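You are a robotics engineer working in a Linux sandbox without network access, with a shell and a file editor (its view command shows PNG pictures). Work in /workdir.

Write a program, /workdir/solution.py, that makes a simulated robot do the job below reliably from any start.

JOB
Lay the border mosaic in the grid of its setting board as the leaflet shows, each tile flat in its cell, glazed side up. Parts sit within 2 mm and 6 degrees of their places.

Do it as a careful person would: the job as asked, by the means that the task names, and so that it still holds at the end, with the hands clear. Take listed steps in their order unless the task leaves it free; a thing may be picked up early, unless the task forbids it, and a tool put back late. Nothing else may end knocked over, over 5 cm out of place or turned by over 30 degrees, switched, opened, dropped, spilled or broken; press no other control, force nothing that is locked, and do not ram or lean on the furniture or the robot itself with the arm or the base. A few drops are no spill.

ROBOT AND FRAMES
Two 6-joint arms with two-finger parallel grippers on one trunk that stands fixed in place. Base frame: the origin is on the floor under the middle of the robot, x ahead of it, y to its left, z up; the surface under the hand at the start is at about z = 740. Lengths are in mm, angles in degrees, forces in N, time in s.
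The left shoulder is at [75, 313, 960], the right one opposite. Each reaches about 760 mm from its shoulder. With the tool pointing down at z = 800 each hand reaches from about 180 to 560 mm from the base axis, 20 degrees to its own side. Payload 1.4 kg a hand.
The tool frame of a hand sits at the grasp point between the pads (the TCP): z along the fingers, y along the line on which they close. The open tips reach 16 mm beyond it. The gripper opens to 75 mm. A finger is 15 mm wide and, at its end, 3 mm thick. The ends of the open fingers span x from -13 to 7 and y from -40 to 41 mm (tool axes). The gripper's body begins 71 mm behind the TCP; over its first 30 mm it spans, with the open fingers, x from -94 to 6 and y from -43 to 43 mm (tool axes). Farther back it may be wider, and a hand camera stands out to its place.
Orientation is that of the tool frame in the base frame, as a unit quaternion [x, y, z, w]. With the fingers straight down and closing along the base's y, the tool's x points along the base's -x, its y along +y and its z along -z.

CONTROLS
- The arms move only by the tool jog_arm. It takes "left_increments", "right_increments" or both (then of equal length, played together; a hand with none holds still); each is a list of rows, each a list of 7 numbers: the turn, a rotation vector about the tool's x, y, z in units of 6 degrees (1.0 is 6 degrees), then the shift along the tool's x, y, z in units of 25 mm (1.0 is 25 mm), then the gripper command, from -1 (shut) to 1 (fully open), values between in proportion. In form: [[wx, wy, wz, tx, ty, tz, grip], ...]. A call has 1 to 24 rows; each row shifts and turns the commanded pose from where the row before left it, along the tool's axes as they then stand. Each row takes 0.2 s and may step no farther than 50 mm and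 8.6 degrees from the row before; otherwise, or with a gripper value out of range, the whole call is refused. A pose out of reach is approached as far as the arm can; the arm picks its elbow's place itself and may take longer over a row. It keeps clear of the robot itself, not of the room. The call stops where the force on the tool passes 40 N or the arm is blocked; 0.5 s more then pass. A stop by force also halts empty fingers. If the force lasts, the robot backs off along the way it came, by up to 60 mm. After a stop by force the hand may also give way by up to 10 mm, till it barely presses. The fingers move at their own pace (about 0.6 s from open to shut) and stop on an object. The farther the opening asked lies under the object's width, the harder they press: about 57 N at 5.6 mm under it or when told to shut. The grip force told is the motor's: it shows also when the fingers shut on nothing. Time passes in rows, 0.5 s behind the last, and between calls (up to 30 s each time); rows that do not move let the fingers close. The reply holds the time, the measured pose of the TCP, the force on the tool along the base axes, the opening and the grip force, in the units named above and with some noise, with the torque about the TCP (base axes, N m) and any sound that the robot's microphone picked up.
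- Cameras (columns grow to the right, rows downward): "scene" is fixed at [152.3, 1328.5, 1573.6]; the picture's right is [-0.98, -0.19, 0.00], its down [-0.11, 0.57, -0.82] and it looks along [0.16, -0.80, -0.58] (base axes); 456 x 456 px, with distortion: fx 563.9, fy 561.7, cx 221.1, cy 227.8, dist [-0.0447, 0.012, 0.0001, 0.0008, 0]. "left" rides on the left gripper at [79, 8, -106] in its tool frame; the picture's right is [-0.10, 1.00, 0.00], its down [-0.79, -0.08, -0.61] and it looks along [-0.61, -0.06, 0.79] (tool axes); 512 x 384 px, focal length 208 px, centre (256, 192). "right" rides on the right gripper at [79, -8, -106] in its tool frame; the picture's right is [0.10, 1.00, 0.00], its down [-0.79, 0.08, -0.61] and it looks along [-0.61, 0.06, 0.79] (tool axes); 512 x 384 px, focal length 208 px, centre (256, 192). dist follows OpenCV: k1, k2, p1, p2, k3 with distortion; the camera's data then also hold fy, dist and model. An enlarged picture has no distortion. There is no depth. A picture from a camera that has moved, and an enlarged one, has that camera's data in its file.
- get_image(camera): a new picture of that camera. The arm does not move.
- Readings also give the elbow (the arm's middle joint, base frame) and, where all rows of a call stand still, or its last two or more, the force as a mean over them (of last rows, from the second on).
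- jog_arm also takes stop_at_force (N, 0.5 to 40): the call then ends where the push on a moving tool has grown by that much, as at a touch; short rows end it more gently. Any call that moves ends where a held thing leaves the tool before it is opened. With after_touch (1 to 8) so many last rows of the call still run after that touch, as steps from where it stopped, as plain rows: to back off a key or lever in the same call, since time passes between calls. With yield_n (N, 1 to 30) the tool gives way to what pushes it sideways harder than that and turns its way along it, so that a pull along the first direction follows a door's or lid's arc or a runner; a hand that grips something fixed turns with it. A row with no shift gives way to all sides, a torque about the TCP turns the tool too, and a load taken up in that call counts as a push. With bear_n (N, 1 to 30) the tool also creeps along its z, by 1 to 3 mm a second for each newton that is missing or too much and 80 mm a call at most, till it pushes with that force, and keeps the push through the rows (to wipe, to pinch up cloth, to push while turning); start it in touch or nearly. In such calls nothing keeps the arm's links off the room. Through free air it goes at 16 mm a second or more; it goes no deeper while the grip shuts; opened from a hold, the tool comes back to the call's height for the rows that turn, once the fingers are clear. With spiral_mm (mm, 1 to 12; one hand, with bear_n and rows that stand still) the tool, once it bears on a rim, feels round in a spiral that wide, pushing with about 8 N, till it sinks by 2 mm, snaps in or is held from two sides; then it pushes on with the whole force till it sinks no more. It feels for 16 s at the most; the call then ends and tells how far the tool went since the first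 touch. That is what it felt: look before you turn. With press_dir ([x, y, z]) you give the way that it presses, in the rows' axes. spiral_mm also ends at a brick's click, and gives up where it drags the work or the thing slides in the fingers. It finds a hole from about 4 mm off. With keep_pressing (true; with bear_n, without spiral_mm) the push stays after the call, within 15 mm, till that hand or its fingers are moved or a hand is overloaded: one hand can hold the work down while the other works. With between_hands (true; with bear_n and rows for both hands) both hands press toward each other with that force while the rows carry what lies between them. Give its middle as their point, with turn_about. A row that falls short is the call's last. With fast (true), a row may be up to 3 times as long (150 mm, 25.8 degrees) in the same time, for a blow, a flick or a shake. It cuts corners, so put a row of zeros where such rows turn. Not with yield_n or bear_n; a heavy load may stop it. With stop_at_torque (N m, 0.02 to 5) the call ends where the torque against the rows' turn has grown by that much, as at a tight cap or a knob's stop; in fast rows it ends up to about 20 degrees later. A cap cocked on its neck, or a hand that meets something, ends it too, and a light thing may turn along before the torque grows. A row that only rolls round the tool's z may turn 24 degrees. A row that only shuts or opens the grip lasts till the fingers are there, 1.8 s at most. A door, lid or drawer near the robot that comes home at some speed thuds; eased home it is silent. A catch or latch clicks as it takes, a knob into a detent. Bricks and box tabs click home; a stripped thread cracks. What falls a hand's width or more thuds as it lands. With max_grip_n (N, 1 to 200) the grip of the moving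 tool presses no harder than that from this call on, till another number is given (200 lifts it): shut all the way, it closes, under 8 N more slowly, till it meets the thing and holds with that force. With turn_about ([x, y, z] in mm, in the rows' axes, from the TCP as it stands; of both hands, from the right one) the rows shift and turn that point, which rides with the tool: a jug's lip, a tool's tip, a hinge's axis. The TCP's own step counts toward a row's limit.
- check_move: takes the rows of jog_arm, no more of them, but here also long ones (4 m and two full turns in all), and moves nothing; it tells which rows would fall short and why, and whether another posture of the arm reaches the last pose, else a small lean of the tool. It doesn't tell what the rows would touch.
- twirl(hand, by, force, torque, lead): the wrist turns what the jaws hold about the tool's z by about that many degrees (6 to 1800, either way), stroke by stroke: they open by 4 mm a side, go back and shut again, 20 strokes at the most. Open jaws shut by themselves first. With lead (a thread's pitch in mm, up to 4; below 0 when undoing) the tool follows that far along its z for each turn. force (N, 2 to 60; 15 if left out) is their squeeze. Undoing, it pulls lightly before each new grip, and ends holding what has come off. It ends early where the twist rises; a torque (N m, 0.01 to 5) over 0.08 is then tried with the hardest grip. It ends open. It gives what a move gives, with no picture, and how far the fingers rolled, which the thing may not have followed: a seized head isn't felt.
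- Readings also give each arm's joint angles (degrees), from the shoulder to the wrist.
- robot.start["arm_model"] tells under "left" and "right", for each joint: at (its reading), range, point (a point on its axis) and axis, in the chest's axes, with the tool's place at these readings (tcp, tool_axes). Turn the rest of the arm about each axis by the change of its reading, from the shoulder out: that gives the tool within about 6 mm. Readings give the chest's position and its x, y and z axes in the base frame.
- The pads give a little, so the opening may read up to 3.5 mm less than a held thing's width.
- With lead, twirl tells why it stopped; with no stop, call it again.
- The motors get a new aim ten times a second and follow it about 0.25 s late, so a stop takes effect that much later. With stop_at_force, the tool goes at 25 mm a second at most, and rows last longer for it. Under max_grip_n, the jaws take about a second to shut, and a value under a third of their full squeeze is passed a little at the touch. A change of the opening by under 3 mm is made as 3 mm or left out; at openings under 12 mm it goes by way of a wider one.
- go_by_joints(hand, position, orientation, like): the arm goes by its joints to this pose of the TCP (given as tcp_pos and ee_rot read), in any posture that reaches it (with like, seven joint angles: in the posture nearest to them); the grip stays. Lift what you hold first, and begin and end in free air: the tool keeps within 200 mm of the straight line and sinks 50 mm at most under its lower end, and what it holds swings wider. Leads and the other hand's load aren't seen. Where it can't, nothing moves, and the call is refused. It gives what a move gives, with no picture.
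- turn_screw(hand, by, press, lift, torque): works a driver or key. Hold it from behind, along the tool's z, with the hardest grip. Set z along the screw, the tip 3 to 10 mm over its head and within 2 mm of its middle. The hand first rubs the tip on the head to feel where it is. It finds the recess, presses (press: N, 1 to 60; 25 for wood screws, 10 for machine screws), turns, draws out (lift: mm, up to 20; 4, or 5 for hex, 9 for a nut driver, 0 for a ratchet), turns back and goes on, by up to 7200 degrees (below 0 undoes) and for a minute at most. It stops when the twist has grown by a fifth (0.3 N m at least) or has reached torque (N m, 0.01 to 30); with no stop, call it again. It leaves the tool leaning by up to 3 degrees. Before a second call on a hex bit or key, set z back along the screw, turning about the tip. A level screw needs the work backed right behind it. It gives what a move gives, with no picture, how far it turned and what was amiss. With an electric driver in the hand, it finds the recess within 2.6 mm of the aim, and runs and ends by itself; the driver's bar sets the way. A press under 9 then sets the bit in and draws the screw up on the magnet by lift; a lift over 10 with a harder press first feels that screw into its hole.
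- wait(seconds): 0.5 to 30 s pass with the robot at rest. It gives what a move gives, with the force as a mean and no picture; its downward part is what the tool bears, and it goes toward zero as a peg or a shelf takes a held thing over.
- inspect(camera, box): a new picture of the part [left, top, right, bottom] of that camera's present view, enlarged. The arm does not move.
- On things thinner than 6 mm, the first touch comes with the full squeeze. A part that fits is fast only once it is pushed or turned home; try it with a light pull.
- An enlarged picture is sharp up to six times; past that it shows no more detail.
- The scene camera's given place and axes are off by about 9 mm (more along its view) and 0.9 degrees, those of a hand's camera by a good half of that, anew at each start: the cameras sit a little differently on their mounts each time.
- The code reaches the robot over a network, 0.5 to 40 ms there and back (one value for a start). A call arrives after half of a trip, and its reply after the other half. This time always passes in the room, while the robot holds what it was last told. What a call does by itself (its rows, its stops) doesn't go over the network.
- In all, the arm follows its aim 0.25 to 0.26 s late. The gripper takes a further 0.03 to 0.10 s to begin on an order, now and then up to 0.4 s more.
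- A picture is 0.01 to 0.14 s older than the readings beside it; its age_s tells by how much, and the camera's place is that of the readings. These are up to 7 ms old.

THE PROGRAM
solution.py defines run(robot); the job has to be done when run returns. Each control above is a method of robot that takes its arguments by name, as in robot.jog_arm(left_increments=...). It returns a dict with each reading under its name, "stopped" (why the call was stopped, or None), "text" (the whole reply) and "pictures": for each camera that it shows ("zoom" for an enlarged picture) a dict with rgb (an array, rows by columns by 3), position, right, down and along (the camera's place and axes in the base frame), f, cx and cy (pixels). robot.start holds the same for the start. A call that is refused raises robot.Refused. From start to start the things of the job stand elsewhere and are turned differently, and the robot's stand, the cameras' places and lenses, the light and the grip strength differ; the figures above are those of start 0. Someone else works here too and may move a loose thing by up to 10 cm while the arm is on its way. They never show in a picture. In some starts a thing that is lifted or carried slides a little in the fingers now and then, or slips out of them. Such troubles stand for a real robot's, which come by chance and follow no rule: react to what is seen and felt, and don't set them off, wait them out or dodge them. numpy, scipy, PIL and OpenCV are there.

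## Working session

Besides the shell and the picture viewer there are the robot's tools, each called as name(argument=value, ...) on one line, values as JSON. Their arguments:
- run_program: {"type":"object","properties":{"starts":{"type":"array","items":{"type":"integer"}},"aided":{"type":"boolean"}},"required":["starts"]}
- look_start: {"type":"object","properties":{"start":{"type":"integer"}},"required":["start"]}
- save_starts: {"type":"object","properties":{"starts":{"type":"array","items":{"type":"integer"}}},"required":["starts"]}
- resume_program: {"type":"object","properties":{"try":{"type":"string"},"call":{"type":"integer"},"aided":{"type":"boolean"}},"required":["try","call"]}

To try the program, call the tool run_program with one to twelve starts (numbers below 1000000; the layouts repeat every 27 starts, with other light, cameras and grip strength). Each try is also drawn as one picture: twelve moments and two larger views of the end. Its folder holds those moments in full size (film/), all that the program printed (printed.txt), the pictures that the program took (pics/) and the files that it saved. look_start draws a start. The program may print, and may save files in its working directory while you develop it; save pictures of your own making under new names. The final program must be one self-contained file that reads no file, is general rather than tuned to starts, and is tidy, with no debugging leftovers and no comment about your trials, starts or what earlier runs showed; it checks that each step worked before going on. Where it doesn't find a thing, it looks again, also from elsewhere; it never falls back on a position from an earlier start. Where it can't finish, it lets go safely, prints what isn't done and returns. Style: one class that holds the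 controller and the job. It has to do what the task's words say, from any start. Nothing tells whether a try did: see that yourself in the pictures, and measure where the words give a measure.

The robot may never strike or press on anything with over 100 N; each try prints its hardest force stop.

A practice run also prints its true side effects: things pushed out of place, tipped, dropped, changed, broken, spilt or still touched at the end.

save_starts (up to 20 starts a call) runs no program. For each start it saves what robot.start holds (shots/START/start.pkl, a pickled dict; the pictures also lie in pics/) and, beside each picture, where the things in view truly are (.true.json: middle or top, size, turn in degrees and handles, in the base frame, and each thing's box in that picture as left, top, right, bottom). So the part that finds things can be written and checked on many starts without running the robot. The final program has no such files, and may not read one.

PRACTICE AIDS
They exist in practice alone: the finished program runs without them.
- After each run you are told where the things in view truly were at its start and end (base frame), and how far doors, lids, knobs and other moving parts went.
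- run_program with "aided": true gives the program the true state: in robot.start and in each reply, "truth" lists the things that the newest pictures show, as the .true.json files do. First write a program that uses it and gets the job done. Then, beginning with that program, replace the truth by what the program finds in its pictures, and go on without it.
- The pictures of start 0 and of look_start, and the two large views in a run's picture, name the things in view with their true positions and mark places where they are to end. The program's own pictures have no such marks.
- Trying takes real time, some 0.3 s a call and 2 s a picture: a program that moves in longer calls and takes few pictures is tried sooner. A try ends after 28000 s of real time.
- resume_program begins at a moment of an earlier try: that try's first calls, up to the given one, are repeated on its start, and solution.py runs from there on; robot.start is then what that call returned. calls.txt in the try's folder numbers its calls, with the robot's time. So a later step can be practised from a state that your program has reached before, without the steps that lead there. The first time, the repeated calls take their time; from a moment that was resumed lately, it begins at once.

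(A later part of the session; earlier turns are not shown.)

```bash
cd /workdir && sed -n 790,1141p src/d_ctrl.py
```

```text
    def neighbours(self, cell):
        return [(other.kind, other.tile) for other in self.cells if other.tile is not None and other is not cell]

    def register(self, cell, tile):
        """A view round a cell, with the board's pose as it shows there; tile is its tile's pose in the room."""
        def visible(points, directions, tiles):
            clear = sample(view.blocked, project(view, apply(seen, points))) == 0
            for (kind, place), side in product(tiles + [(cell.kind, inv(self.board) @ tile)], (-0.8, 0.8)):
                clear &= ~hidden_by(kind, place, inv(seen)[:3, 3], points + side * np.cross(directions, [0, 0, 1]))
            return clear

        arm, laid = self.layer, self.neighbours(cell)
        round_fingers = level(true_tool(arm), self.board[2, 3]) @ shift(25)
        view = self.snap(arm, apply(round_fingers, at_height(rectangle(130, 130), 0)))
        seen = inv(view.eye) @ self.board
        rings = [apply(place, kind.rings[3]) for kind, place in laid if kind.colour != "black"]
        rims = np.array(short_pieces([edge for ring in rings for edge in zip(ring, np.roll(ring, -1, 0))])[:2])
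        rims = rims[:, visible(*rims, [(kind, place) for kind, place in laid if kind is PENCIL])]
        ribs = visible(RIB_POINTS + [0, 0, 1], RIB_DIRECTIONS, laid)
        fits = []
        for x, y in product((0, -4, 4), repeat=2):
            fits.append(fit_board(view, seen @ shift(x, y), [2, 2, 1.5, 0.35, 0.35, 0.5], (4, 3, 2, 1, 1), ribs,
                                  cell.pose[:3, 3], rims))
            if fits[-1] and fits[-1].share > 0.6:
                break
        fit = max(filter(None, fits), key=lambda fit: fit.matched, default=None)
        note("register", view=view, kind=cell.kind, tile=tile, board=self.board, ribs=fit and fit.pose, cell=cell.pose, visible=ribs, laid=[(k.name, t) for k, t in laid])  # debug
        if not fit or fit.matched < 15 or fit.share < 0.25:
            raise Trouble("the ribs of the grid weren't seen")
        log("   ribs", fit.matched, float(fit.share), len(fits), to_vector(inv(seen @ cell.pose) @ fit.pose @ cell.pose))  # debug
        view.board = view.eye @ fit.pose
        return view

    def measure_load(self, arm, neighbours=()):
        """How the tile sits in the fingers, and whether it has slid; the pads leave it free to slide and to pitch."""
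        def fit_within(prior, slide):
            spread = likely_errors(prior, np.eye(4), [slide, 0.4, slide, 1.0, 2 * slide, 0.8])
            return fit_tile([view], load.kind, prior, spread, 12, neighbours)

        load = arm.load
        view = self.close_up(arm, load.kind, true_tool(arm) @ load.pose, 6)
        view.eye = true_mount(arm)
        fit = fit_within(load.gripped, 0.8)
        for slide in (2, 5):
            wider = fit_within(fit.pose if fit.slid else load.pose, slide) if fit.score < 0.55 else fit
            if wider.score > fit.score + 0.06:
                fit, wider.slid = wider, True
        note("load", view=view, kind=load.kind, prior=load.pose, spread=None, fit=fit.pose, score=fit.score)  # debug
        log("   load", to_vector(fit.pose @ inv(load.pose) @ shift(*load.pose[:3, 3]))[:3] - load.pose[:3, 3], to_vector(fit.pose @ inv(load.pose))[3:], fit.score, "SLID" * fit.slid)  # debug
        return fit

    def misalignment(self, way, board, height=None):
        """How far the held tile is beside its cell, and how far under the height from which it is let go."""
        arm, kind = self.layer, way.cell.kind
        tile = inv(board @ way.target) @ true_tool(arm) @ arm.load.pose
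        centred = self.board @ way.target @ shift(z=tile[2, 3]) @ inv(level(tile, tile[2, 3])) @ tile
        fingers = self.clearance(apply(centred @ inv(arm.load.pose), way.grasp.loosened), 1.2, way.cell)
        lowest = apply(tile, kind.rings[0])[:, 2].min()
        rise = max(RIB_HEIGHT + 1.3 - lowest, 1.3 - fingers) if height is None else height - lowest
        return Record(tile=tile, aside=overhang(kind, tile), rise=rise)

    def line_up(self, way, board, tolerance, tries, height=None):
        """Nudges the held tile until it is level over its cell, and as low as ribs and neighbours allow."""
        arm = self.layer
        for attempt in range(tries):
            off = self.misalignment(way, board, height)
            if off.aside < tolerance and -1.5 < off.rise < 0.6 and slope(off.tile) * way.cell.kind.radius < 60:
                break
            tool, gain = true_tool(arm), 1.0 if abs(off.rise) > 2 else 0.65
            goal = board @ way.target @ shift(z=off.tile[2, 3] + off.rise) @ inv(arm.load.pose)
            self.move(arm, tool @ from_vector(gain * to_vector(inv(tool) @ goal)), stride=5)
        log("      line up", attempt, to_vector(off.tile), float(off.aside), float(off.rise))  # debug

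    def lower(self, way, recheck):
        """Brings the held tile into line just over its cell; on a recheck it must not have slid on the way."""
        arm, load, cell = self.layer, self.layer.load, way.cell
        board = self.register(cell, true_tool(arm) @ load.pose).board
        self.line_up(way, board, 0.9, 3, 16)
        for attempt in range(10):
            self.line_up(way, board, 0.4, 6)
            board = self.register(cell, true_tool(arm) @ load.pose).board
            if recheck and (self.ready(way, board, attempt) or attempt % 3 == 2):
                laid = [(kind, inv(true_tool(arm)) @ board @ place) for kind, place in self.neighbours(cell)]
                fit = self.measure_load(arm, laid)
                load.pose = fit.pose if fit.score > 0.35 else load.pose
                if fit.slid or fit.score < 0.35:
                    return False
            if self.ready(way, board, attempt):
                log("   RELEASE", attempt, to_vector(self.misalignment(way, board).tile))  # debug
                return True
        return False

    def lay(self, tile, way):
        """Takes a tile to its cell and lets it go just over the ribs."""
        arm, cell = self.layer, way.cell
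        self.pick(arm, tile, way.grasp)
        for recheck in (True, True, False):
            self.travel(arm, self.board @ way.target @ shift(z=20) @ inv(arm.load.pose))
            fit = self.measure_load(arm)
            if fit.score < 0.35 or slope(way.grasp.pose @ fit.pose) > 12:
                raise Trouble(f"the {cell.kind.name} sits askew in the fingers")
            arm.load.pose, arm.load.gripped = fit.pose, fit.pose if fit.slid else arm.load.gripped
            if self.lower(way, recheck):
                cell.tile = way.target
                return self.let_go(arm, way.grasp.width + 6)
        raise Trouble(f"the {cell.kind.name} couldn't be lined up with its cell")

    def ready(self, way, board, attempt):
        off = self.misalignment(way, board)
        return off.aside < 0.6 + 0.05 * attempt and -2 < off.rise < 1

    def register_on_tiles(self, cell, view):
        """The board's pose in a registered view, refined on the flat tiles that are down in their cells."""
        tiles, others = [], []
        for other in self.cells:
            if other.tile is not None:
                group = tiles if other.seated and other.kind is not PENCIL else others
                group.append((other.kind, view.board @ other.tile))
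        middle = cell.pose @ shift(z=10)
        return fit_mosaic(view, view.board @ middle, tiles, others, view.board[2, 3] + RIB_HEIGHT) @ inv(middle)

    def view_cell(self, cell):
        """Enlarged pictures of a cell from two sides, with the camera's poses put right by the board."""
        arm, views = self.layer, []
        point = apply(self.board @ cell.pose, [0, 0, 28])
        for turns in ((0, 45, -45, 90, -90, 180), (90, -90, 70, -70, 110, -110, 50, -50, 30, -30)):
            goal = self.posture_at(cell, point, turns)
            if goal is not None and self.go_to(arm, goal):
                around = self.register(cell, self.board @ cell.tile)
                walled_in = cell.seated and cell.kind is not PENCIL
                cell.board = self.register_on_tiles(cell, around) if walled_in else around.board
                view = self.close_up(arm, cell.kind, cell.board @ cell.tile, 9)
                view.eye, around.eye = (self.board @ inv(cell.board) @ eye for eye in (view.eye, around.eye))
                view.masks, view.around = self.surfaces(view), around
                views.append(view)
        if not views:
            raise Trouble(f"the cell of a {cell.kind.name} can't be seen")
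        return views

    def fit_at_cell(self, views, cell, shape, prior, spread):
        """Fits a tile near a cell, in the board's frame; its merit is less where it can't be or has another colour."""
        crest = self.board[2, 3] + RIB_HEIGHT
        fit = fit_tile(views, shape, self.board @ prior, np.diag(spread), 20, self.known_tiles(cell), crest)
        foot = apply(fit.pose, at_height(round_about(inset(shape.outline, 3), 4), 0))
        buried = max((self.floor(foot, 0, cell) - foot[:, 2]).max(), crest - apply(fit.pose, shape.foot)[:, 2].min())
        colour = max(colour_share(view, view.masks, shape, fit.pose) for view in views)
        merit = (fit.score + max(stripe_merit(view, view.masks, shape, fit.pose) for view in views)
                 - max(buried - RIB_HEIGHT - 2.2, 0) / 8 - max(0.25 - colour, 0))
        return Record(kind=shape, pose=inv(self.board) @ fit.pose, merit=merit)

    def examine(self, cell, views):
        """Measures how the tile at a cell lies, and whether it is down in its cell.

        One that was down and hasn't been handled since stays so unless the pictures clearly say otherwise.
        """
        def best_of(guesses):
            return max((self.fit_at_cell(views, cell, *guess) for guess in guesses), key=lambda fit: fit.merit)

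        kind, target = cell.kind, nearest_turn(cell.kind, cell.pose, cell.tile)
        home = self.fit_at_cell(views, cell, kind, target @ shift(z=-SETTLING / 2), TIGHT)
        fit = best_of([(kind, target @ shift(z=1.5), LOOSE), (kind, cell.tile, WIDE_OPEN)]
                      + [(kind, target @ perch, LOOSE) for perch in perches(kind)]
                      + [(kind.shapes[1], target @ turn("z", angle), LOOSE) for angle in (0, 180) if kind is PENCIL])
        log("   home", float(home.merit), "other", float(fit.merit), apply(inv(target) @ fit.pose, fit.kind.foot)[:, 2], float(overhang(kind, inv(target) @ fit.pose)))  # debug
        fit = home if home.merit + 0.06 * cell.seated > fit.merit else fit
        if fit.merit < 0.42 and not cell.seated:
            moves = product(range(-10, 11, 5), range(-10, 11, 5), (3, 9))
            fit = best_of([(fit.kind, fit.pose, WIDE_OPEN)] + [(kind, cell.tile @ shift(*m), WIDE_OPEN) for m in moves])
        note("examine", views=views, kind=kind, prior=cell.tile, fit=fit.pose, shape=fit.kind, cell=cell.pose, laid=[(k.name, t) for k, t in self.neighbours(cell)], board=self.board, colour=self.layer.table_colour)  # debug
        log("AGAIN" if cell.seated else "LAID", fit.kind.name, to_vector(inv(target) @ fit.pose), apply(fit.pose, fit.kind.foot)[:, 2], float(fit.merit))  # debug
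        least, play = (0.25, 2.2) if cell.seated else (0.36, 1.6 if cell.rubs else 0.6)
        cell.tile, cell.seated = None, False
        if fit.merit < least:
            self.lost.append((kind, apply(self.board, cell.pose[:3, 3])))
            raise Trouble(f"the {kind.name} isn't at its cell")
        if fit.kind is not kind:
            self.tiles.append(Record(kind=fit.kind, pose=cell.board @ fit.pose, range=0))
            raise Trouble(f"the {kind.name} has fallen on its side")
        off = inv(target) @ fit.pose
        highest = apply(off, kind.foot)[:, 2].max()
        cell.seated = highest < play and overhang(kind, off) < (3.5 if highest < 0.3 else 2.2)
        cell.tile = target @ shift(*0.8 * np.clip(off[:2, 3], -0.5, 0.5), -SETTLING) if cell.seated else fit.pose

    def looks_perched(self, cell, views):
        """Whether a tile that was down in its cell now seems rather to lie on a rib."""
        def fit(prior, spread):
            return fit_tile(views, cell.kind, self.board @ prior, np.diag(spread), 0, self.known_tiles(cell), crest)

        crest, down = self.board[2, 3] + RIB_HEIGHT, cell.tile @ shift(z=SETTLING)
        rivals = [fit(down @ perch, LOOSE) for perch in perches(cell.kind)]
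        scores = [rival.score for rival in rivals if apply(rival.pose, cell.kind.foot)[:, 2].max() > crest - 2.4]
        return max(scores, default=0) > fit(cell.tile, TIGHT).score + 0.08

    def check_neighbours(self, cell, views):
        """The tiles beside one that has been handled are in doubt again if they seem to have been shoved."""
        for other in self.cells:
            if other.done and other is not cell and other.kind is not PENCIL:
                if outside(cell.kind.outline, cell.pose, apply(other.tile, other.kind.rim)).min() < 6:
                    other.done = not self.looks_perched(other, [view.around for view in views])
                    if not other.done: log("DOUBT", other.kind.name, other.tile[:2, 3])  # debug

    def seat(self, cell):
        """Rubs a tile that has come to rest on a rib towards its cell."""
        arm, foot = self.layer, cell.kind.foot
        errors = (apply(nearest_turn(cell.kind, cell.pose, cell.tile), foot) - apply(cell.tile, foot)) * [1, 1, 0]
        weights = norm(errors, axis=1) ** 4
        spot, error = 0.6 * weights @ foot / weights.sum(), weights @ errors / weights.sum()
        point = apply(cell.board @ cell.tile, spot + [0, 0, cell.kind.height])
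        goal = self.posture_at(cell, point + [0, 0, 20], (0, 45, -45, 90, -90, 180))
        if goal is None:
            raise Trouble(f"the {cell.kind.name} can't be reached at its cell")
        arm.opening = 0
        self.travel(arm, shift(z=-16) @ goal)
        log("   SEAT", spot, error)  # debug
        self.rub(arm, cell.board[:3, :3] @ unit(error) * min(norm(error) + 1, 12), 1.0)

    # -------------------------------------------------------------------------------- the whole

    def loose(self, kind):
        return [tile for tile in self.tiles if tile.kind.upright is kind]

    def lacks(self, kind):
        return len(self.loose(kind)) < sum(cell.kind is kind and cell.tile is None for cell in self.cells)

    def failures(self, tile):
        return sum(norm(tile.pose[:3, 3] - place) < 20 for place in self.failed_picks)

    def choose_tile(self, kind, ways):
        """The loose tile of this kind that is easiest to lay, as a fresh look shows it; strays come first."""
        def effort(tile):
            way = self.best_way(tile.pose, tile, ways)
            distance = norm(tile.pose[:3, 3] - self.nearest_hand(tile.pose[:3, 3]).base)
            return (way.grasp.cost if way else 30) + distance / 200 + 10 * self.failures(tile) - 60 * (not tile.range)

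        if not self.loose(kind):
            self.survey(lambda: self.loose(kind))
        if not self.loose(kind):
            self.lost += [(kind, apply(self.board, [x, 0, 0])) for x in (-80, 80)]
            raise Trouble(f"no {kind.name} was found")
        tile = min(self.loose(kind), key=effort)
        way, point = self.best_way(tile.pose, tile, ways), tile.pose[:3, 3]
        arm = self.layer if way else self.nearest_hand(point)
        yaw = heading(-(tile.pose @ way.grasp.pose)[:, 0] if way else point - arm.base)
        if not tile.range or not self.look_from(arm, point, yaw, 120):
            return tile
        self.observe(self.snap(arm))
        near = [other for other in self.loose(kind) if norm(other.pose[:3, 3] - point) < 130]
        if not near:
            self.lose(tile)
            raise Trouble(f"the {kind.name} isn't where it was")
        return min(near, key=lambda other: norm(other.pose[:3, 3] - point))

    def fetch(self, kind):
        """Lays a tile of this kind, or else brings one nearer to where it can be laid from."""
        ways = self.ways_to_lay(kind)
        if not ways:
            raise Trouble(f"no free cell for a {kind.name} can be reached")
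        tile = self.choose_tile(kind, ways)
        if self.failures(tile) % 3 == 2:
            return self.drag(tile)
        way = self.best_way(tile.pose, tile, ways)
        log("TILE", tile.kind.name, to_vector(tile.pose)[[0, 1, 2, 5]], way and (way.grasp.height, way.grasp.lean, round(way.grasp.width)))  # debug
        if way:
            return self.lay(tile, way)
        plan = tile.kind is not kind and self.plan_roll(tile) or self.plan_ferry(tile, ways)
        if not plan:
            return self.drag(tile)
        arm, grasp, place = plan
        log("FERRY", arm.side, grasp.lean, grasp.height, grasp.width, to_vector(place))  # debug
        self.pick(arm, tile, grasp)
        self.put_down(arm, place)

    def finish_cell(self, cell):
        """Sees whether a tile is down in its cell; if not, it is rubbed in or, failing that, laid anew."""
        self.turn_to(self.layer)
        views, handled = self.view_cell(cell), not cell.seated
        self.examine(cell, views)
        if handled:
            self.check_neighbours(cell, views)
        cell.done, cell.rubs = cell.seated, 0 if cell.seated else cell.rubs + 1
        if cell.rubs % 4:
            self.seat(cell)
        elif not cell.done:
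            self.tiles.append(Record(kind=cell.kind, pose=cell.board @ cell.tile, range=0))
            cell.tile = None

    def advance(self, kind):
        """Does the next thing that brings the cells of this kind nearer to being done."""
        self.checked = {}
        self.put_back()
        trails = [i for i, (sought, _) in enumerate(self.lost) if self.lacks(sought)]
        doubtful = [cell for cell in self.cells if cell.tile is not None and not cell.done]
        if trails:
            self.search(*self.lost.pop(trails[-1]))
        elif doubtful:
            self.finish_cell(min(doubtful, key=lambda cell: cell.seated))
        else:
            self.fetch(kind)

    def put_back(self):
        for arm in self.arms:
            if arm.load:
                self.put_down(arm, arm.load.origin)

    def prepare(self):
        self.find_board()
        away = heading(self.board[:, 1] * np.sign(self.board[:2, 1] @ (self.board[:2, 3] - self.layer.base[:2])))
        self.map = shift(*self.board[:2, 3], self.table_z) @ turn("z", away) @ shift(*[-MAP_SIZE * MAP_STEP / 2] * 2)
        self.learn_arm(self.layer, 8)
        if not self.hands:
            raise Trouble(f"the {self.layer.side} hand's camera couldn't be calibrated")
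        self.learn_arm(next(arm for arm in self.arms if arm is not self.layer), 4)
        log("calibrated", self.arms[0].errors, self.arms[1].errors, to_vector(self.board))  # debug
        for _ in range(2):
            self.survey(lambda: not any(self.lacks(kind) for kind in KINDS))
        log("survey", [len(self.loose(kind)) for kind in KINDS])  # debug
        note("map", bare=self.bare.copy(), relief=self.relief.copy(), map=self.map, board=self.board, tiles=[(t.kind.name, t.pose) for t in self.tiles], errors=[a.errors for a in self.arms])  # debug

    def lay_all(self):
        """Works through the leaflet's steps in their order, until every tile is seen to be down in its cell."""
        rounds = Counter()
        while not all(cell.done for cell in self.cells):
            kind = next(cell.kind for cell in self.cells if not cell.done)
            rounds[kind.name] += 1
            if rounds[kind.name] > ROUNDS_FOR_A_STEP:
                raise Trouble(f"not every {kind.name} could be laid")
            try:
                self.advance(kind)
            except (Trouble, self.robot.Refused) as trouble:
                print(f"Trying again, as {trouble}.")

    def look_over(self):
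        """Examines every cell of the finished mosaic once more, and mends what has been shoved since."""
        for cell in self.cells:
            cell.done = False
        self.lay_all()

    def run(self):
        try:
            self.prepare()
            self.lay_all()
            self.look_over()
            print("The mosaic is laid: every tile was seen to be down in its cell.")
        except (Trouble, self.robot.Refused) as trouble:
            missing = [cell.kind.name for cell in self.cells if not cell.seated]
            print(f"Not done, as {trouble}. Still to be laid: {', '.join(missing)}.")
        for arm in self.arms * 2:
            with suppress(Trouble, self.robot.Refused):
                self.put_back()
                self.park(arm)
```

```bash
cd /workdir && cat dev/e28.py dev/full.py dev/dbg.py; ls runs | tail -30
```

```text
def main(robot):
    with_drops(lambda kind:0.5 if kind is PENCIL else 0.15,int(robot.start['left_tcp_pos'][0]*10),2600);full(robot)
def main(robot):
    with_drops(lambda kind:0,0,3000);full(robot)

import pickle, time, builtins
np.set_printoptions(precision=2,suppress=True,linewidth=200)
NOTES=[];TRUTH={}
class Spy:
    def __init__(s,r): s.r=r;s.start=r.start;s.Refused=r.Refused;s.n=0;s.t=0;s.last=None;s.truth=r.start.get('truth')
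    def __getattr__(s,name):
        def f(**k):
            s.n+=1;r=getattr(s.r,name)(**k);s.t=r.get('time_s',s.t);s.last=r
            if r.get('truth'): s.truth=r['truth']
            if r.get('stopped') or 'short by' in r.get('text','') or 'sound' in r.get('text','').lower(): log('  !',name,r.get('stopped'),r['text'][-250:].replace('\n',' | '))
            NOTES.append(dict(tag='call',n=s.n,name=name,args=k,reply={a:b for a,b in r.items() if a!='pictures'}))
            return r
        return f
SPY=None;LINES=[]
def log(*a):
    LINES.append(f'{SPY.n:4d} {SPY.t:6.1f} '+' '.join(f'{x:.2f}' if isinstance(x,float) else str(x) for x in a))
def _pack(b):
    if isinstance(b,Record) and hasattr(b,'rgb'): return dict(n=b.n,side=b.arm.side,f=b.f,centre=b.centre,read=b.read,width=b.width,errors=b.arm.errors.copy(),eye=b.eye)
    if isinstance(b,Record) and hasattr(b,'rings'): return b.name
    if isinstance(b,list): return [_pack(x) for x in b]
    return b
def note(tag,**k): NOTES.append(dict(tag=tag,n=SPY.n,**{a:_pack(b) for a,b in k.items()}))
_snap=MosaicSetter.snap
def snap(self,*a,**k):
    v=_snap(self,*a,**k);v.n=SPY.n;return v
MosaicSetter.snap=snap
def run(robot):
    global SPY
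    SPY=Spy(robot);t=time.time();c=time.process_time()
    try: main(SPY)
    except Exception:
        import traceback;log(traceback.format_exc());print(traceback.format_exc()[-600:])
    finally:
        st={a:b for a,b in SPY.start.items() if a!='pictures'};st['pictures']={a:{k:v for k,v in b.items() if k!='rgb'} for a,b in SPY.start['pictures'].items()}
        pickle.dump(dict(start=st,notes=NOTES,states=STATES),open('notes.pkl','wb'));open('log.txt','w').write('\n'.join(LINES)+'\n')
        print('calls',SPY.n,'sim',SPY.t,'real',round(time.time()-t),'cpu',round(time.process_time()-c))
def STATE(m): return dict(board=m.board.copy(),map=m.map,relief=m.relief.astype(np.float16),cells=[c.tile for c in m.cells],tiles=[(t.kind.name,t.pose) for t in m.tiles],colours=[getattr(a,'table_colour',None) for a in m.arms])
_advance=MosaicSetter.advance
import io,zlib
_IDS={id(s):('shape',s.name) for k in KINDS for s in k.shapes};_IDS.update({id(g):('grasp',n,i) for n,G in GRASPS.items() for i,g in enumerate(G)})
class _P(pickle.Pickler):
    def persistent_id(s,o): return _IDS.get(id(o))
class _U(pickle.Unpickler):
    def persistent_load(s,p): return next(x for k in KINDS for x in k.shapes if x.name==p[1]) if p[0]=='shape' else GRASPS[p[1]][p[2]]
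STATES={}
def dump(m):
    b=io.BytesIO();_P(b).dump({k:v for k,v in m.__dict__.items() if k not in('robot','board_views')});STATES[SPY.n]=zlib.compress(b.getvalue())
def restore(robot,run,n):
    d=pickle.load(open(f'/workdir/runs/{run}/notes.pkl','rb'));st=d['start']
    for p in st['pictures'].values(): p['rgb']=np.zeros((384,512,3),np.uint8)
    robot.start=st;robot.n=n;m=MosaicSetter(robot);m.__dict__.update(_U(io.BytesIO(zlib.decompress(d['states'][n]))).load());m.prepare=lambda:None;return m
def advance(self,kind):
    if 'prepare' in self.__dict__: del self.prepare
    dump(self);log('-- advance',kind.name)
    try: _advance(self,kind)
    except (Trouble,self.robot.Refused) as e:
        log('TROUBLE',type(e).__name__,e);raise
    finally: open('log.txt','w').write('\n'.join(LINES)+'\n')
MosaicSetter.advance=advance
def truth_near(p):
    if not SPY.truth: return None
    T=SPY.truth['things'] if isinstance(SPY.truth,dict) else SPY.truth
    t=min(T,key=lambda t:norm(np.array(t['centre'][:2])-p[:2]));return (t['name'],t['centre'],t['yaw'],t['tilt'],t['foot_top_z'])
_take_in=MosaicSetter.take_in
def take_in(self,tile,eye):
    log('   truth',truth_near(tile.pose[:3,3]));_take_in(self,tile,eye)
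MosaicSetter.take_in=take_in
def full(robot,m=None):
    m=m or MosaicSetter(robot)
    try: m.run()
    finally:
        txt='\n'.join(LINES)
        print({k:txt.count(k) for k in ('TILE','FERRY','DRAG','RELEASE','SEAT','TROUBLE','slipped','SEARCH','DOUBT')})
def is_start(robot,x,y): return norm(np.array(robot.start['left_tcp_pos'][:2])-[x,y])<2
def quick(robot):
    m=MosaicSetter(robot);m.find_board()
    away = heading(m.board[:, 1] * np.sign(m.board[:2, 1] @ (m.board[:2, 3] - m.layer.base[:2])))
    m.map = shift(*m.board[:2, 3], m.table_z) @ turn("z", away) @ shift(*[-MAP_SIZE * MAP_STEP / 2] * 2)
    m.learn_arm(m.layer,8);m.survey(lambda:False);return m
def with_drops(chance,seed,limit=1e9):
    rng=np.random.default_rng(seed);_travel=MosaicSetter.travel;last=[False]
    def travel(self,arm,goal,*a):
        if SPY.n>limit: raise SystemError('limit')
        if arm.load and not last[0] and arm.load.kind is arm.load.kind.upright and rng.random()<chance(arm.load.kind):
            steps=steps_through(arm,self.route(arm,goal),30,8.4);k=min(max(int(len(steps)*rng.random()**1.3),4),len(steps)-1)
            self.jog(arm,steps[:max(k-2,1)]);kind=arm.load.kind
            arm.opening=min(arm.width+8,75);SPY.jog_arm(**rows_for(arm,steps[max(k-2,1):k+1]));arm.opening=0
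            r=SPY.jog_arm(**rows_for(arm,[np.eye(4)]));last[0]=True
            log('DROP',kind.name,tip_of(true_tool(arm,read_pose(r,arm.side))),'in board',apply(inv(self.board),tip_of(true_tool(arm,read_pose(r,arm.side)))))
            self.take_readings(arm,r)
        if arm.load: last[0]=False
        _travel(self,arm,goal,*a)
    MosaicSetter.travel=travel
017_start10
017_start11
017_start13
017_start6
017_start7
017_start8
018_start10
019_start10
019_start4
020_start0
020_start10
021_start0
021_start10
022_start0
022_start10
023_start0
023_start12
023_start4
024_start12
024_start4
025_start11
025_start12
026_start39
026_start5
027_start28
027_start29
028_start30
028_start33
029_start0
029_start57
```

```bash
cd /workdir && cat src/b_vision.py
```

```text
# ------------------------------------------------------------------------------------ fitting

def hidden_by(kind, tile, eye, points):
    """Which points lie behind or in a tile, seen from the point eye."""
    local = inv(tile)
    eye, rays = apply(local, eye), apply(local, points) - apply(local, eye)
    sides = outward(kind.outline)
    normals = np.r_[at_height(sides, 0), [[0, 0, 1], [0, 0, -1]]]
    limits = np.r_[(sides * kind.outline).sum(1), kind.height, 0]
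    speed = rays @ normals.T + 1e-12
    when = (limits - normals @ eye) / speed
    enter, leave = np.where(speed < 0, when, 0).max(1), np.where(speed > 0, when, 1).min(1)
    return enter < np.minimum(leave, 1)


def across(view, seen, points, directions):
    """For points on lines of a thing: pixels, the lines' directions and normals, pixels per mm."""
    local = apply(seen, points)
    pixels = project(view, local)
    along = unit(project(view, apply(seen, points + 0.1 * directions)) - pixels)
    return pixels, along, along[:, ::-1] * [-1, 1], view.f / np.maximum(local[:, 2], 1)


def pixel_jacobian(view, seen, points, normals):
    """How far the points' pixels go along the normals as the thing moves in its own frame."""
    local = apply(seen, points)
    pull = np.c_[normals, -(normals * local[:, :2]).sum(1) / local[:, 2]] * view.f / local[:, 2:] @ seen[:3, :3]
    return np.c_[pull, np.radians(np.cross(points, pull))]


def adjust(view, seen, points, normals, targets, noise, prior, spread):
    """Moves a thing's pose in the camera till its points lie on the lines found; also gives the misses in pixels."""
    stiffness = np.diag(1 / np.square(spread))
    for _ in range(4):
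        miss = targets - (project(view, apply(seen, points)) * normals).sum(1)
        jacobian = pixel_jacobian(view, seen, points, normals)
        weight = 1 / noise ** 2 / (1 + (miss / noise) ** 2) ** 2
        pull = jacobian.T @ (miss * weight) + stiffness @ to_vector(inv(seen) @ prior)
        seen = seen @ from_vector(np.linalg.solve(jacobian.T @ (jacobian * weight[:, None]) + stiffness, pull))
    return seen, miss


def orange(view):
    return (view.rgb[..., 0] - view.rgb[..., 1]) / (view.rgb[..., 0] + 25) > 0.15


def rib_middles(profile, offsets):
    """In profiles across ribs: the offsets of their middles, and which profiles show one."""
    redness = profile[0] - profile[1]
    floor = np.percentile(redness, 15, axis=1, keepdims=True)
    peak = redness.max(1, keepdims=True) - floor
    mass = np.clip((redness - floor) / (peak + 1e-3) - 0.25, 0, 0.4)
    return (mass * offsets).sum(1) / (mass.sum(1) + 1e-9), (peak[:, 0] > 15) & (mass[:, 0] + mass[:, -1] == 0)


def brinks(profile, offsets):
    """In profiles out of the faces of tiles: the offsets at which they darken most, and which profiles do so."""
    fall = -gaussian_filter1d(profile[1] + profile[2], 1.0, axis=1, order=1, mode="nearest")
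    mass = np.maximum(fall - 0.7 * fall.max(1, keepdims=True), 0)
    mass *= abs(np.arange(fall.shape[1]) - fall.argmax(1)[:, None]) < 4
    return (mass * offsets).sum(1) / (mass.sum(1) + 1e-9), (fall.max(1) > 3) & (mass[:, 0] + mass[:, -1] == 0)


def fit_board(view, seen, spread, reaches, visible=slice(None), pivot=(0, 0, 0), rims=np.zeros((2, 0, 3))):
    """Refines the board's pose in the camera on its ribs and the rims of laid tiles, searching ever less far."""
    points, directions = RIB_POINTS[visible], RIB_DIRECTIONS[visible]
    sight = inv(seen)[:3, 3] - points
    steepness = sight[:, 2] / (abs(np.cross(directions, sight)[:, 2]) + 1e-6)
    middle = np.maximum(RIB_HEIGHT / 2 - (RIB_WIDTH - RIB_CREST) / 4 * steepness, RIB_HEIGHT / 4)
    points, directions = np.r_[np.c_[points[:, :2], middle], rims[0]] - pivot, np.r_[directions, rims[1]]
    is_rib = np.arange(len(points)) < len(middle)
    prior = seen = seen @ shift(*pivot)
    for reach in reaches:
        pixels, along, normals, scale = across(view, seen, points, directions)
        offsets = np.linspace(-1, 1, 41) * ((reach + 1.0 + is_rib) * scale + 1.5)[:, None]
        line = pixels[:, None] + offsets[..., None] * normals[:, None]
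        profile = [sum(sample(view.rgb[..., c], line + (k * scale[:, None] * along)[:, None])
                       for k in (-0.7, 0, 0.7)) / 3 for c in range(3)]
        places, good = np.where(is_rib, rib_middles(profile, offsets), brinks(profile, offsets))
        shown = in_picture(view, pixels, 6)
        good = shown & (good > 0)
        if good.sum() < 8:
            return None
        targets, noise = (pixels * normals).sum(1) + places, (0.25 * reach + 0.15 * ~is_rib) * scale + 0.1
        seen, miss = adjust(view, seen, points[good], normals[good], targets[good], noise[good], prior, spread)
    matched = (abs(miss) < 0.25 * scale[good] + 0.15).sum()
    return Record(pose=seen @ shift(*-np.array(pivot)), matched=matched, share=matched / shown.sum())


def search_ribs(view, seen, reach):
    """The board's pose in the camera, from a guess that may be off by reach."""
    distance = cv2.distanceTransform((~orange(view)).astype(np.uint8), cv2.DIST_L2, 3)
    steps = np.arange(-reach, reach + 1, 2.0)
    moves = at_height(np.array(list(product(steps, steps))), 0)
    guesses = []
    for angle, z in product((-4, -2, 0, 2, 4), (-reach / 2, 0, reach / 2)):
        turned = seen @ turn("z", angle) @ shift(z=z)
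        local = apply(turned, RIB_POINTS[::4] + moves[:, None])
        pixels = project(view, local)
        near = np.maximum(1 - sample(distance, pixels) * local[..., 2] / view.f / 3, 0)
        scores = (near * in_picture(view, pixels, 0)).sum(1)
        guesses.append((scores.max(), turned @ shift(*moves[scores.argmax()])))
    guesses.sort(key=lambda guess: -guess[0])
    fits = [fit_board(view, guess, [10, 10, 10, 3, 3, 3], (4, 4, 3, 3, 2, 1.5, 1, 1)) for _, guess in guesses[:3]]
    return max(filter(None, fits), key=lambda fit: fit.matched, default=None)


def grid_pixels(view):
    """The pixels of the largest orange thing in a picture."""
    mask = orange(view)
    count, labels = cv2.connectedComponents(cv2.dilate(mask.astype(np.uint8), np.ones((5, 5))))
    rows, columns = np.nonzero(mask & (labels == np.bincount(labels[mask], minlength=count).argmax()))
    return np.c_[columns, rows] + 0.5


def find_grid(view, eye, z):
    """The board's pose in a camera that sees all four corners of the grid."""
    pixels = grid_pixels(view)
    if len(pixels) < 200:
        return None
    points = backproject(view, eye, pixels, z)[:, :2]
    _, size, angle = cv2.minAreaRect(points.astype(np.float32))
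    lens = np.array([[view.f, 0, view.centre[0]], [0, view.f, view.centre[1]], [0, 0, 1]])
    fits = []
    for flip in (0, 180):
        local = points @ turn("z", angle + flip + 90 * (size[1] > size[0]))[:2, :2]
        corners = pixels[(local @ rectangle(2, 2).T).argmax(0)]
        model = at_height(rectangle(*GRID), RIB_HEIGHT / 2)
        _, rotation, position = cv2.solvePnP(model, corners, lens, None, flags=cv2.SOLVEPNP_SQPNP)
        fits.append(search_ribs(view, pose(cv2.Rodrigues(rotation)[0], position), 6))
    best = max(filter(None, fits), key=lambda fit: fit.matched, default=None)
    return best if best and best.matched > 0.7 * len(RIB_POINTS) else None


def finger_apex(view, near, radius):
    """The pixel of the end of the dark finger that reaches up to within radius of the pixel near."""
    brightness = cv2.GaussianBlur(view.rgb.max(2), (0, 0), 0.8)
    height, width = brightness.shape
    left, right = np.clip([near[0] - radius, near[0] + radius], 0, width).astype(int)
    top, bottom = np.clip([near[1] - radius, near[1] + 2 * radius], 0, height).astype(int)
    patch = brightness[top:bottom, left:right]
    limit = (np.percentile(patch[-10:], 5) + np.median(patch[:len(patch) // 3])) / 2
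    count, labels = cv2.connectedComponents((patch < limit).astype(np.uint8))
    finger = labels == 1 + np.bincount(labels[-1], minlength=count + 1)[1:].argmax()
    rows, columns = np.nonzero(finger)
    if len(rows) < 100 or rows.min() == 0:
        return None
    end = rows < rows.min() + 0.008 * view.f
    return np.array([left + columns[end].mean(), top + rows[end].mean()]) + 0.5


def tile_edges(kind, view, seen):
    """Middles, directions and half lengths of short pieces of the edges that a camera sees of a tile."""
    eye, rings, edges = inv(seen)[:3, 3], kind.rings, []
    rise = np.diff(rings, axis=0)
    facing = (unit(np.cross(np.roll(rings[1:], -1, 1) - rings[1:], rise)) * unit(eye - rings[1:])).sum(2)
    for i, j in zip(range(4), (1, 2, 3, 0)):
        pixels, _, normals, _ = across(view, seen, rings[:, [i, j]].mean(1), unit(rings[:, j] - rings[:, i]))
        faces = np.r_[(rings[0, 0] - eye) @ rise[0, 0], facing[:, i], (eye - rings[-1, 0]) @ rise[0, 0]] > 0
        places = []
        for ring, place, shown in zip(rings, pixels @ normals[0], faces[:-1] | faces[1:]):
            if shown and all(abs(place - other) > 2.5 for other in places):
                places.append(place)
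                edges.append((ring[i], ring[j]))
        if max(facing[0, i], facing[0, j]) > 0.1:
            edges.append((rings[0, j], rings[2, j]))
        if kind is LOZENGE:
            edges.append(tuple(at_height(kind.outline[[i, j]] * INLAY, kind.height)))
    return short_pieces(edges)


def short_pieces(edges):
    pieces = []
    for a, b in edges:
        count = int(np.ceil(norm(b - a) / 5))
        half = (norm(b - a) - 1) / count / 2
        pieces += [(*(a + unit(b - a) * (0.5 + (2 * k + 1) * half)), *unit(b - a), half) for k in range(count)]
    pieces = np.reshape(pieces, (-1, 7))
    return pieces[:, :3], pieces[:, 3:6], pieces[:, 6]


def edge_candidates(view, seen, points, directions, halves, reach):
    """The strongest steps in colour across each piece of an edge: offsets in pixels and strengths."""
    _, _, normals, scale = across(view, seen, points, directions)
    spread = np.linspace(-0.85, 0.85, 7)[:, None, None] * halves[:, None] * directions
    offsets = np.arange(-1, 1, 0.5 / (reach * scale.max() + 3)) * (reach * scale.max() + 3)
    line = project(view, apply(seen, points + spread))[:, :, None] + offsets[:, None] * normals[:, None]
    profile = np.stack([sample(view.rgb[..., c], line).mean(0) for c in range(3)], -1)
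    step = 2 * gaussian_filter1d(profile, 1.6, axis=1, order=1, mode="nearest")
    step = np.sqrt((step ** 2).mean(-1) + 4 * step.var(-1))
    before, middle, after = step[:, :-2], step[:, 1:-1], step[:, 2:]
    peaks = np.where((middle > before) & (middle >= after), middle, 0)
    places = offsets[1:-1] + 0.25 * (before - after) / np.minimum(before - 2 * middle + after, -1e-6)
    halo = peaks < 0.3 * maximum_filter1d(peaks, 15, axis=1)
    peaks = np.where(halo, 0, peaks)
    best = np.argsort(-peaks, axis=1)[:, :8]
    peaks = np.take_along_axis(peaks, best, 1)
    return np.take_along_axis(places, best, 1), peaks ** 2 / (peaks ** 2 + 9)


def visible_edges(view, kind, tile, neighbours, floor):
    """The pieces of a tile's edges above the floor that a view shows, in the tile's frame."""
    seen = inv(view.eye) @ tile
    points, directions, halves = tile_edges(kind, view, seen)
    pixels, places = project(view, apply(seen, points)), apply(tile, points)
    usable = in_picture(view, pixels, 8) & (sample(view.blocked, pixels) == 0) & (places[:, 2] > floor)
    for other, place in neighbours:
        usable &= ~hidden_by(other, place, view.eye[:3, 3], places)
    return points[usable], directions[usable], halves[usable]


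def edge_evidence(view, frame, edges, spread):
    """For edges that are given in a frame: how they move with it in a view, and the steps in colour near them."""
    if not len(edges[0]):
        return None
    seen = inv(view.eye) @ frame
    _, _, normals, scale = across(view, seen, *edges[:2])
    jacobian = pixel_jacobian(view, seen, edges[0], normals)
    reach = 0.6 + 2.2 * (norm(jacobian @ spread.T, axis=1) / scale).max()
    return jacobian, scale, *edge_candidates(view, seen, *edges, reach)


def likely_errors(tile, frame, sizes):
    """Shifts along and turns about the axes of a frame, as rows in the tile's own frame."""
    return np.diag(sizes) @ np.kron(np.eye(2), frame[:3, :3].T @ tile[:3, :3])


def errors_in_view(view, tile, aside, depth, tilt):
    """How a tile's pose may be off when it stems from matching its outline in this view."""
    ray = apply(inv(tile), view.eye[:3, 3])
    return np.r_[np.diag([aside, aside, 0.3, tilt, tilt, 2.5]), [[*(depth * ray / ray[2]), 0, 0, 0]]]


def fit_edges(views, edges_of, prior, spread):
    """A thing's pose from the edges that it shows in some views; the rows of spread are the prior's errors."""
    tile, random, stiffness = prior, np.random.default_rng(0), inv(spread.T @ spread)
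    for share, starts in ((1.0, 200), (0.4, 60), (0.1, 10), (0.0, 1)):
        evidence = [edge_evidence(view, tile, edges_of(view, tile), share * spread) for view in views]
        evidence = list(filter(None, evidence))
        if sum(len(part[0]) for part in evidence) < 8:
            return Record(pose=prior, score=0)
        jacobian, scale, places, strength = map(np.concatenate, zip(*evidence))
        home = to_vector(inv(tile) @ prior)
        trials = random.normal(size=(starts, len(spread))) @ spread * share * np.linspace(0, 1.2, starts)[:, None]
        for blur in np.geomspace(0.14 + 0.5 * share, 0.12, 8):
            noise = np.hypot(blur * scale, 0.3)
            miss = places - (trials @ jacobian.T)[..., None]
            match = strength * np.exp(-0.5 * (miss / noise[:, None]) ** 2)
            weight = match / (match.sum(2, keepdims=True) + 0.25) / noise[:, None] ** 2
            system = np.einsum("sn,ni,nj->sij", weight.sum(2), jacobian, jacobian, optimize=True) + stiffness
            pull = (weight * miss).sum(2) @ jacobian + (home - trials) @ stiffness
            trials = trials + np.linalg.solve(system, pull[..., None])[..., 0]
        support = match.max(2).sum(1)
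        best = (support - 0.5 * ((trials - home) @ stiffness * (trials - home)).sum(1)).argmax()
        tile = tile @ from_vector(trials[best])
    return Record(pose=tile, score=support[best] / len(scale))


def fit_tile(views, kind, prior, spread, reach, neighbours=(), floor=-np.inf):
    """A tile's pose; as a pencil looks the same all along, it is also slid within reach till its ends show best."""
    def edges_of(view, tile):
        return visible_edges(view, kind, tile, neighbours, floor)

    def support(slide):
        total, tile = -abs(slide) / reach - 1.5 * (abs(slide) > 1), fit.pose @ shift(slide)
        evidence = (edge_evidence(view, tile, edges_of(view, tile), np.zeros((1, 6))) for view in views)
        for jacobian, scale, places, strength in filter(None, evidence):
            match = (strength * np.exp(-0.5 * (places / (0.5 * scale[:, None])) ** 2)).max(1)
            total += (match - 0.3) @ (abs(jacobian[:, 0]) > 0.2 * scale)
        return total

    fit = fit_edges(views, edges_of, prior, spread)
    slide = max(range(-reach, reach + 1), key=support) if kind.upright is PENCIL else 0
    if abs(slide) > 1:
        fit = fit_edges(views, edges_of, fit.pose @ shift(slide), spread)
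    fit.slid = abs(slide) > 1
    return fit


def fit_mosaic(view, frame, tiles, others, floor):
    """Where a frame among some tiles is by the edges of them all, if enough of these show; others may hide them."""
    parts = [np.zeros((0, 7))]
    for kind, place in tiles:
        hiding = [other for other in tiles + others if other[1] is not place]
        points, directions, halves = visible_edges(view, kind, place, hiding, floor)
        offset = inv(frame) @ place
        parts.append(np.c_[apply(offset, points), directions @ offset[:3, :3].T, halves])
    pieces = np.concatenate(parts)
    if len(pieces) < 100:
        return frame
    edges = pieces[:, :3], pieces[:, 3:6], pieces[:, 6]
    return fit_edges([view], lambda *_: edges, frame, np.diag([0.8, 0.8, 0.8, 0.3, 0.3, 0.3])).pose


# ------------------------------------------------------------------------------------ colours

# For each surface, against the table round it: log(G/R), log(G/B), and the range of log(G).
SURFACES = {"table": (0, 0, -0.45, 0.4), "board": (-0.09, -0.10, -0.45, 0.05), "rib": (-0.6, 0.35, -1.0, 0.0),
            "white": (-0.08, -0.11, 0.15, 0.9), "yellow": (-0.18, 0.15, -0.1, 0.6), "blue": (0.07, -0.29, -0.3, 0.4),
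            "grey": (-0.03, -0.145, -0.4, 0.1), "black": (-0.07, -0.13, -3.0, -0.55)}
# The usual log(G) of the upper faces by which the light on the board is gauged.
GAUGES = {"board": -0.12, "white": 0.39, "yellow": 0.28, "blue": 0.09, "grey": -0.09}


def log_colours(rgb, blur):
    red, green, blue = np.log(cv2.GaussianBlur(rgb, (0, 0), blur) + 4).transpose(2, 0, 1)
    return np.dstack([green - red, green - blue, green])


def table_colour(rgb, blocked):
    """The table's colour in a camera: a set step greener than the grey of the fingers."""
    colours = log_colours(rgb, 1.5)
    guess = np.median(colours[blocked > 0], axis=0) + [0.09, 0.10, 0]
    for _ in range(3):
        alike = (norm(colours[..., :2] - guess[:2], axis=2) < 0.04) & (blocked == 0)
        guess = np.median(colours[alike], axis=0) if alike.sum() > 2000 else guess
    return guess


def local_level(view, brightness, ground):
    """The brightness of the ground round each pixel."""
    usual = np.median(brightness[ground]) if ground.any() else 0
    lit = np.dstack([ground * (brightness - usual), ground]).astype(np.float32)
    small = cv2.resize(lit, None, fx=0.125, fy=0.125, interpolation=cv2.INTER_AREA)
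    light, weight = cv2.resize(cv2.GaussianBlur(small, (0, 0), view.f / 80), ground.shape[::-1]).transpose(2, 0, 1)
    return usual + light / (weight + 0.01)


def classify(view, board, faces):
    """A mask for each kind of surface; on the board, the light is gauged by the faces that are known to be there."""
    colours = log_colours(view.rgb, 0.7 * np.sqrt(view.f / 208)) - view.arm.table_colour.astype(np.float32)
    misfits = {name: (colours[..., 0] - a) ** 2 + (colours[..., 1] - b) ** 2 for name, (a, b, _, _) in SURFACES.items()}
    brightness, shown = colours[..., 2], view.blocked == 0
    on_table = local_level(view, brightness, (misfits["table"] < 0.04 ** 2) & shown & ~board)
    lighting = brightness - sum(GAUGES[name] * face for name, face in faces.items())
    ground = shown & np.any([face & (misfits[name] < 0.05 ** 2) for name, face in faces.items()], axis=0)
    if ground.any():
        ground &= abs(lighting - np.median(lighting[ground])) < 0.15
    for _ in range(3 if ground.any() else 1):
        light = brightness - np.where(board & ground.any(), local_level(view, lighting, ground), on_table)
        nearest = np.argmin([misfits[name] + ((light - np.clip(light, *surface[2:])) / 3) ** 2
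                             for name, surface in SURFACES.items()], axis=0)
        masks = {name: (nearest == i) & shown for i, name in enumerate(SURFACES)}
        ground = np.any([face & masks[name] for name, face in faces.items()], axis=0)
    return masks


def silhouette(view, points):
    """The pixels that the hull of some points covers."""
    mask = np.zeros(view.rgb.shape[:2], np.uint8)
    local = apply(inv(view.eye), points)
    if (local[:, 2] > 10).sum() > 2:
        cv2.fillConvexPoly(mask, cv2.convexHull(np.int32(project(view, local[local[:, 2] > 10]))), 1)
    return mask > 0


def cover(view, kind, tile, margin):
    """The pixels that a tile with a margin covers."""
    return silhouette(view, apply(tile, prism(inset(kind.outline, -margin), 0, kind.height)))


def colour_share(view, masks, kind, tile):
    """How much of what a picture shows of a tile's upper face has the colour that it should have."""
    top = kind.rings[-1] if kind.stripe is None else kind.rings.reshape(-1, 3)
    face = silhouette(view, apply(tile, top)) & (view.blocked == 0)
    return masks[kind.colour][face].mean() if face.any() else 1


def stripe_merit(view, masks, kind, tile):
    """How far the unglazed stripe that a tile on its side has to show speaks for or against it."""
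    if kind.stripe is None:
        return 0
    pixels = project(view, apply(inv(view.eye) @ tile, kind.stripe))
    return 0.2 * sample(masks["yellow"].astype(float), pixels).mean() - 0.12


def from_above(view, image, origin, size, step):
    """An image as seen from straight above, on a raster that starts at the frame origin."""
    lens = np.array([[view.f, 0, view.centre[0] - 0.5], [0, view.f, view.centre[1] - 0.5], [0, 0, 1]])
    warp = lens @ (inv(view.eye) @ origin)[:3, [0, 1, 3]] * [step, step, 1]
    flat = cv2.warpPerspective(image.astype(np.float32), warp, size, flags=cv2.INTER_LINEAR | cv2.WARP_INVERSE_MAP)
    return flat * (warp[2, 0] * np.arange(size[0]) + warp[2, 1] * np.arange(size[1])[:, None] + warp[2, 2] > 0)


def match_tile(view, evidence, colour, kind, near, reach):
    """The flat pose within reach of the point near in which a tile best fits the evidence.

    That is 1 where a pixel shows a thing, -1 where it shows the ground, and 0 where it tells nothing.
    """
    step = 1.5
    half = int((kind.radius + 18) / step)
    middle = half + int(reach / step)
    origin, size = shift(*near) @ shift(-middle * step, -middle * step, kind.height), (2 * middle + 1,) * 2
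    evidence, colour = (from_above(view, image, origin, size, step) for image in (evidence, colour))
    eye = view.eye[:3, 3] - near

    def stamp(points):
        image = np.zeros((2 * half + 1,) * 2, np.uint8)
        hull = cv2.convexHull(np.int32((points / step + half) * 16))
        return cv2.fillConvexPoly(image, hull, 1, shift=4).astype(np.float32)

    best = Record(score=-2)
    for angle in np.arange(0, 360 / len(kind.turns), 150 / kind.radius):
        body = apply(turn("z", angle), kind.rings[1:] if kind.stripe is None else kind.rings).reshape(-1, 3)
        whole = stamp((eye + (body - eye) * (kind.height - eye[2]) / (body[:, 2:] - eye[2]))[:, :2])
        top = inset(kind.outline, 1.5 + (kind is PENCIL)) @ turn("z", -angle)[:2, :2]
        face = stamp(top) if kind.stripe is None else cv2.erode(whole, np.ones((3, 3)))
        ring = cv2.dilate(whole, np.ones((7, 7))) - whole
        scores = cv2.matchTemplate(evidence, face / face.sum() - ring / ring.sum(), cv2.TM_CCORR) / 2
        row, column = np.unravel_index(scores.argmax(), scores.shape)
        if scores.max() > best.score:
            place = apply(origin, [(column + half) * step, (row + half) * step, -kind.height])
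            share = (colour[row:row + 2 * half + 1, column:column + 2 * half + 1] * face).sum() / face.sum()
            best = Record(kind=kind, score=scores.max(), pose=shift(*place) @ turn("z", angle), colour=share)
    return best


def overlap(first, second):
    """The area that two tiles share, seen from above."""
    outlines = [apply(tile.pose, tile.kind.foot)[:, :2].astype(np.float32) for tile in (first, second)]
    return cv2.intersectConvexConvex(*outlines)[0]


def find_tiles(view, masks, ignored, z):
    """The tiles that lie flat on the table at height z and show nearly whole in a picture."""
    things = ~masks["table"] & (view.blocked == 0) & ~ignored
    evidence = things.astype(np.float32) - masks["table"]
    count, labels = cv2.connectedComponents(things.astype(np.uint8))
    found = []
    for label in np.flatnonzero(np.bincount(labels.ravel(), minlength=count)[1:] > 20) + 1:
        rows, columns = np.nonzero(labels == label)
        points = backproject(view, view.eye, np.c_[columns, rows] + 0.5, z + 8)
        middle = np.r_[points[:, :2].mean(0), z]
        distance, extent = norm(middle - view.eye[:3, 3]), norm(points - middle, axis=1).max()
        if distance > 1.9 * (view.eye[2, 3] - z) or not 15 < extent < 150:
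            continue
        for kind in KINDS:
            if extent > 0.6 * kind.radius and masks[kind.colour][rows, columns].mean() > 0.1:
                tile = match_tile(view, evidence, masks[kind.colour], kind, middle, max(extent - kind.radius, 0) + 12)
                shown = share_in_view(view, tile)
                tile.range = distance * (1 if shown == 1 else 2)
                if tile.score > 0.72 and tile.colour > 0.25 and shown > 0.7:
                    found.append(tile)
    kept = []
    for tile in sorted(found, key=lambda tile: -tile.score - 0.3 * tile.colour):
        if all(overlap(tile, other) < 100 for other in kept):
            kept.append(tile)
    return kept


def share_in_view(view, tile):
    """How much of the rim of a tile a picture shows."""
    rim = at_height(round_about(inset(tile.kind.outline, -4), 4), 6)
    pixels = project(view, apply(inv(view.eye) @ tile.pose, rim))
    return (in_picture(view, pixels, 1) & (sample(view.blocked, pixels) == 0)).mean()
```

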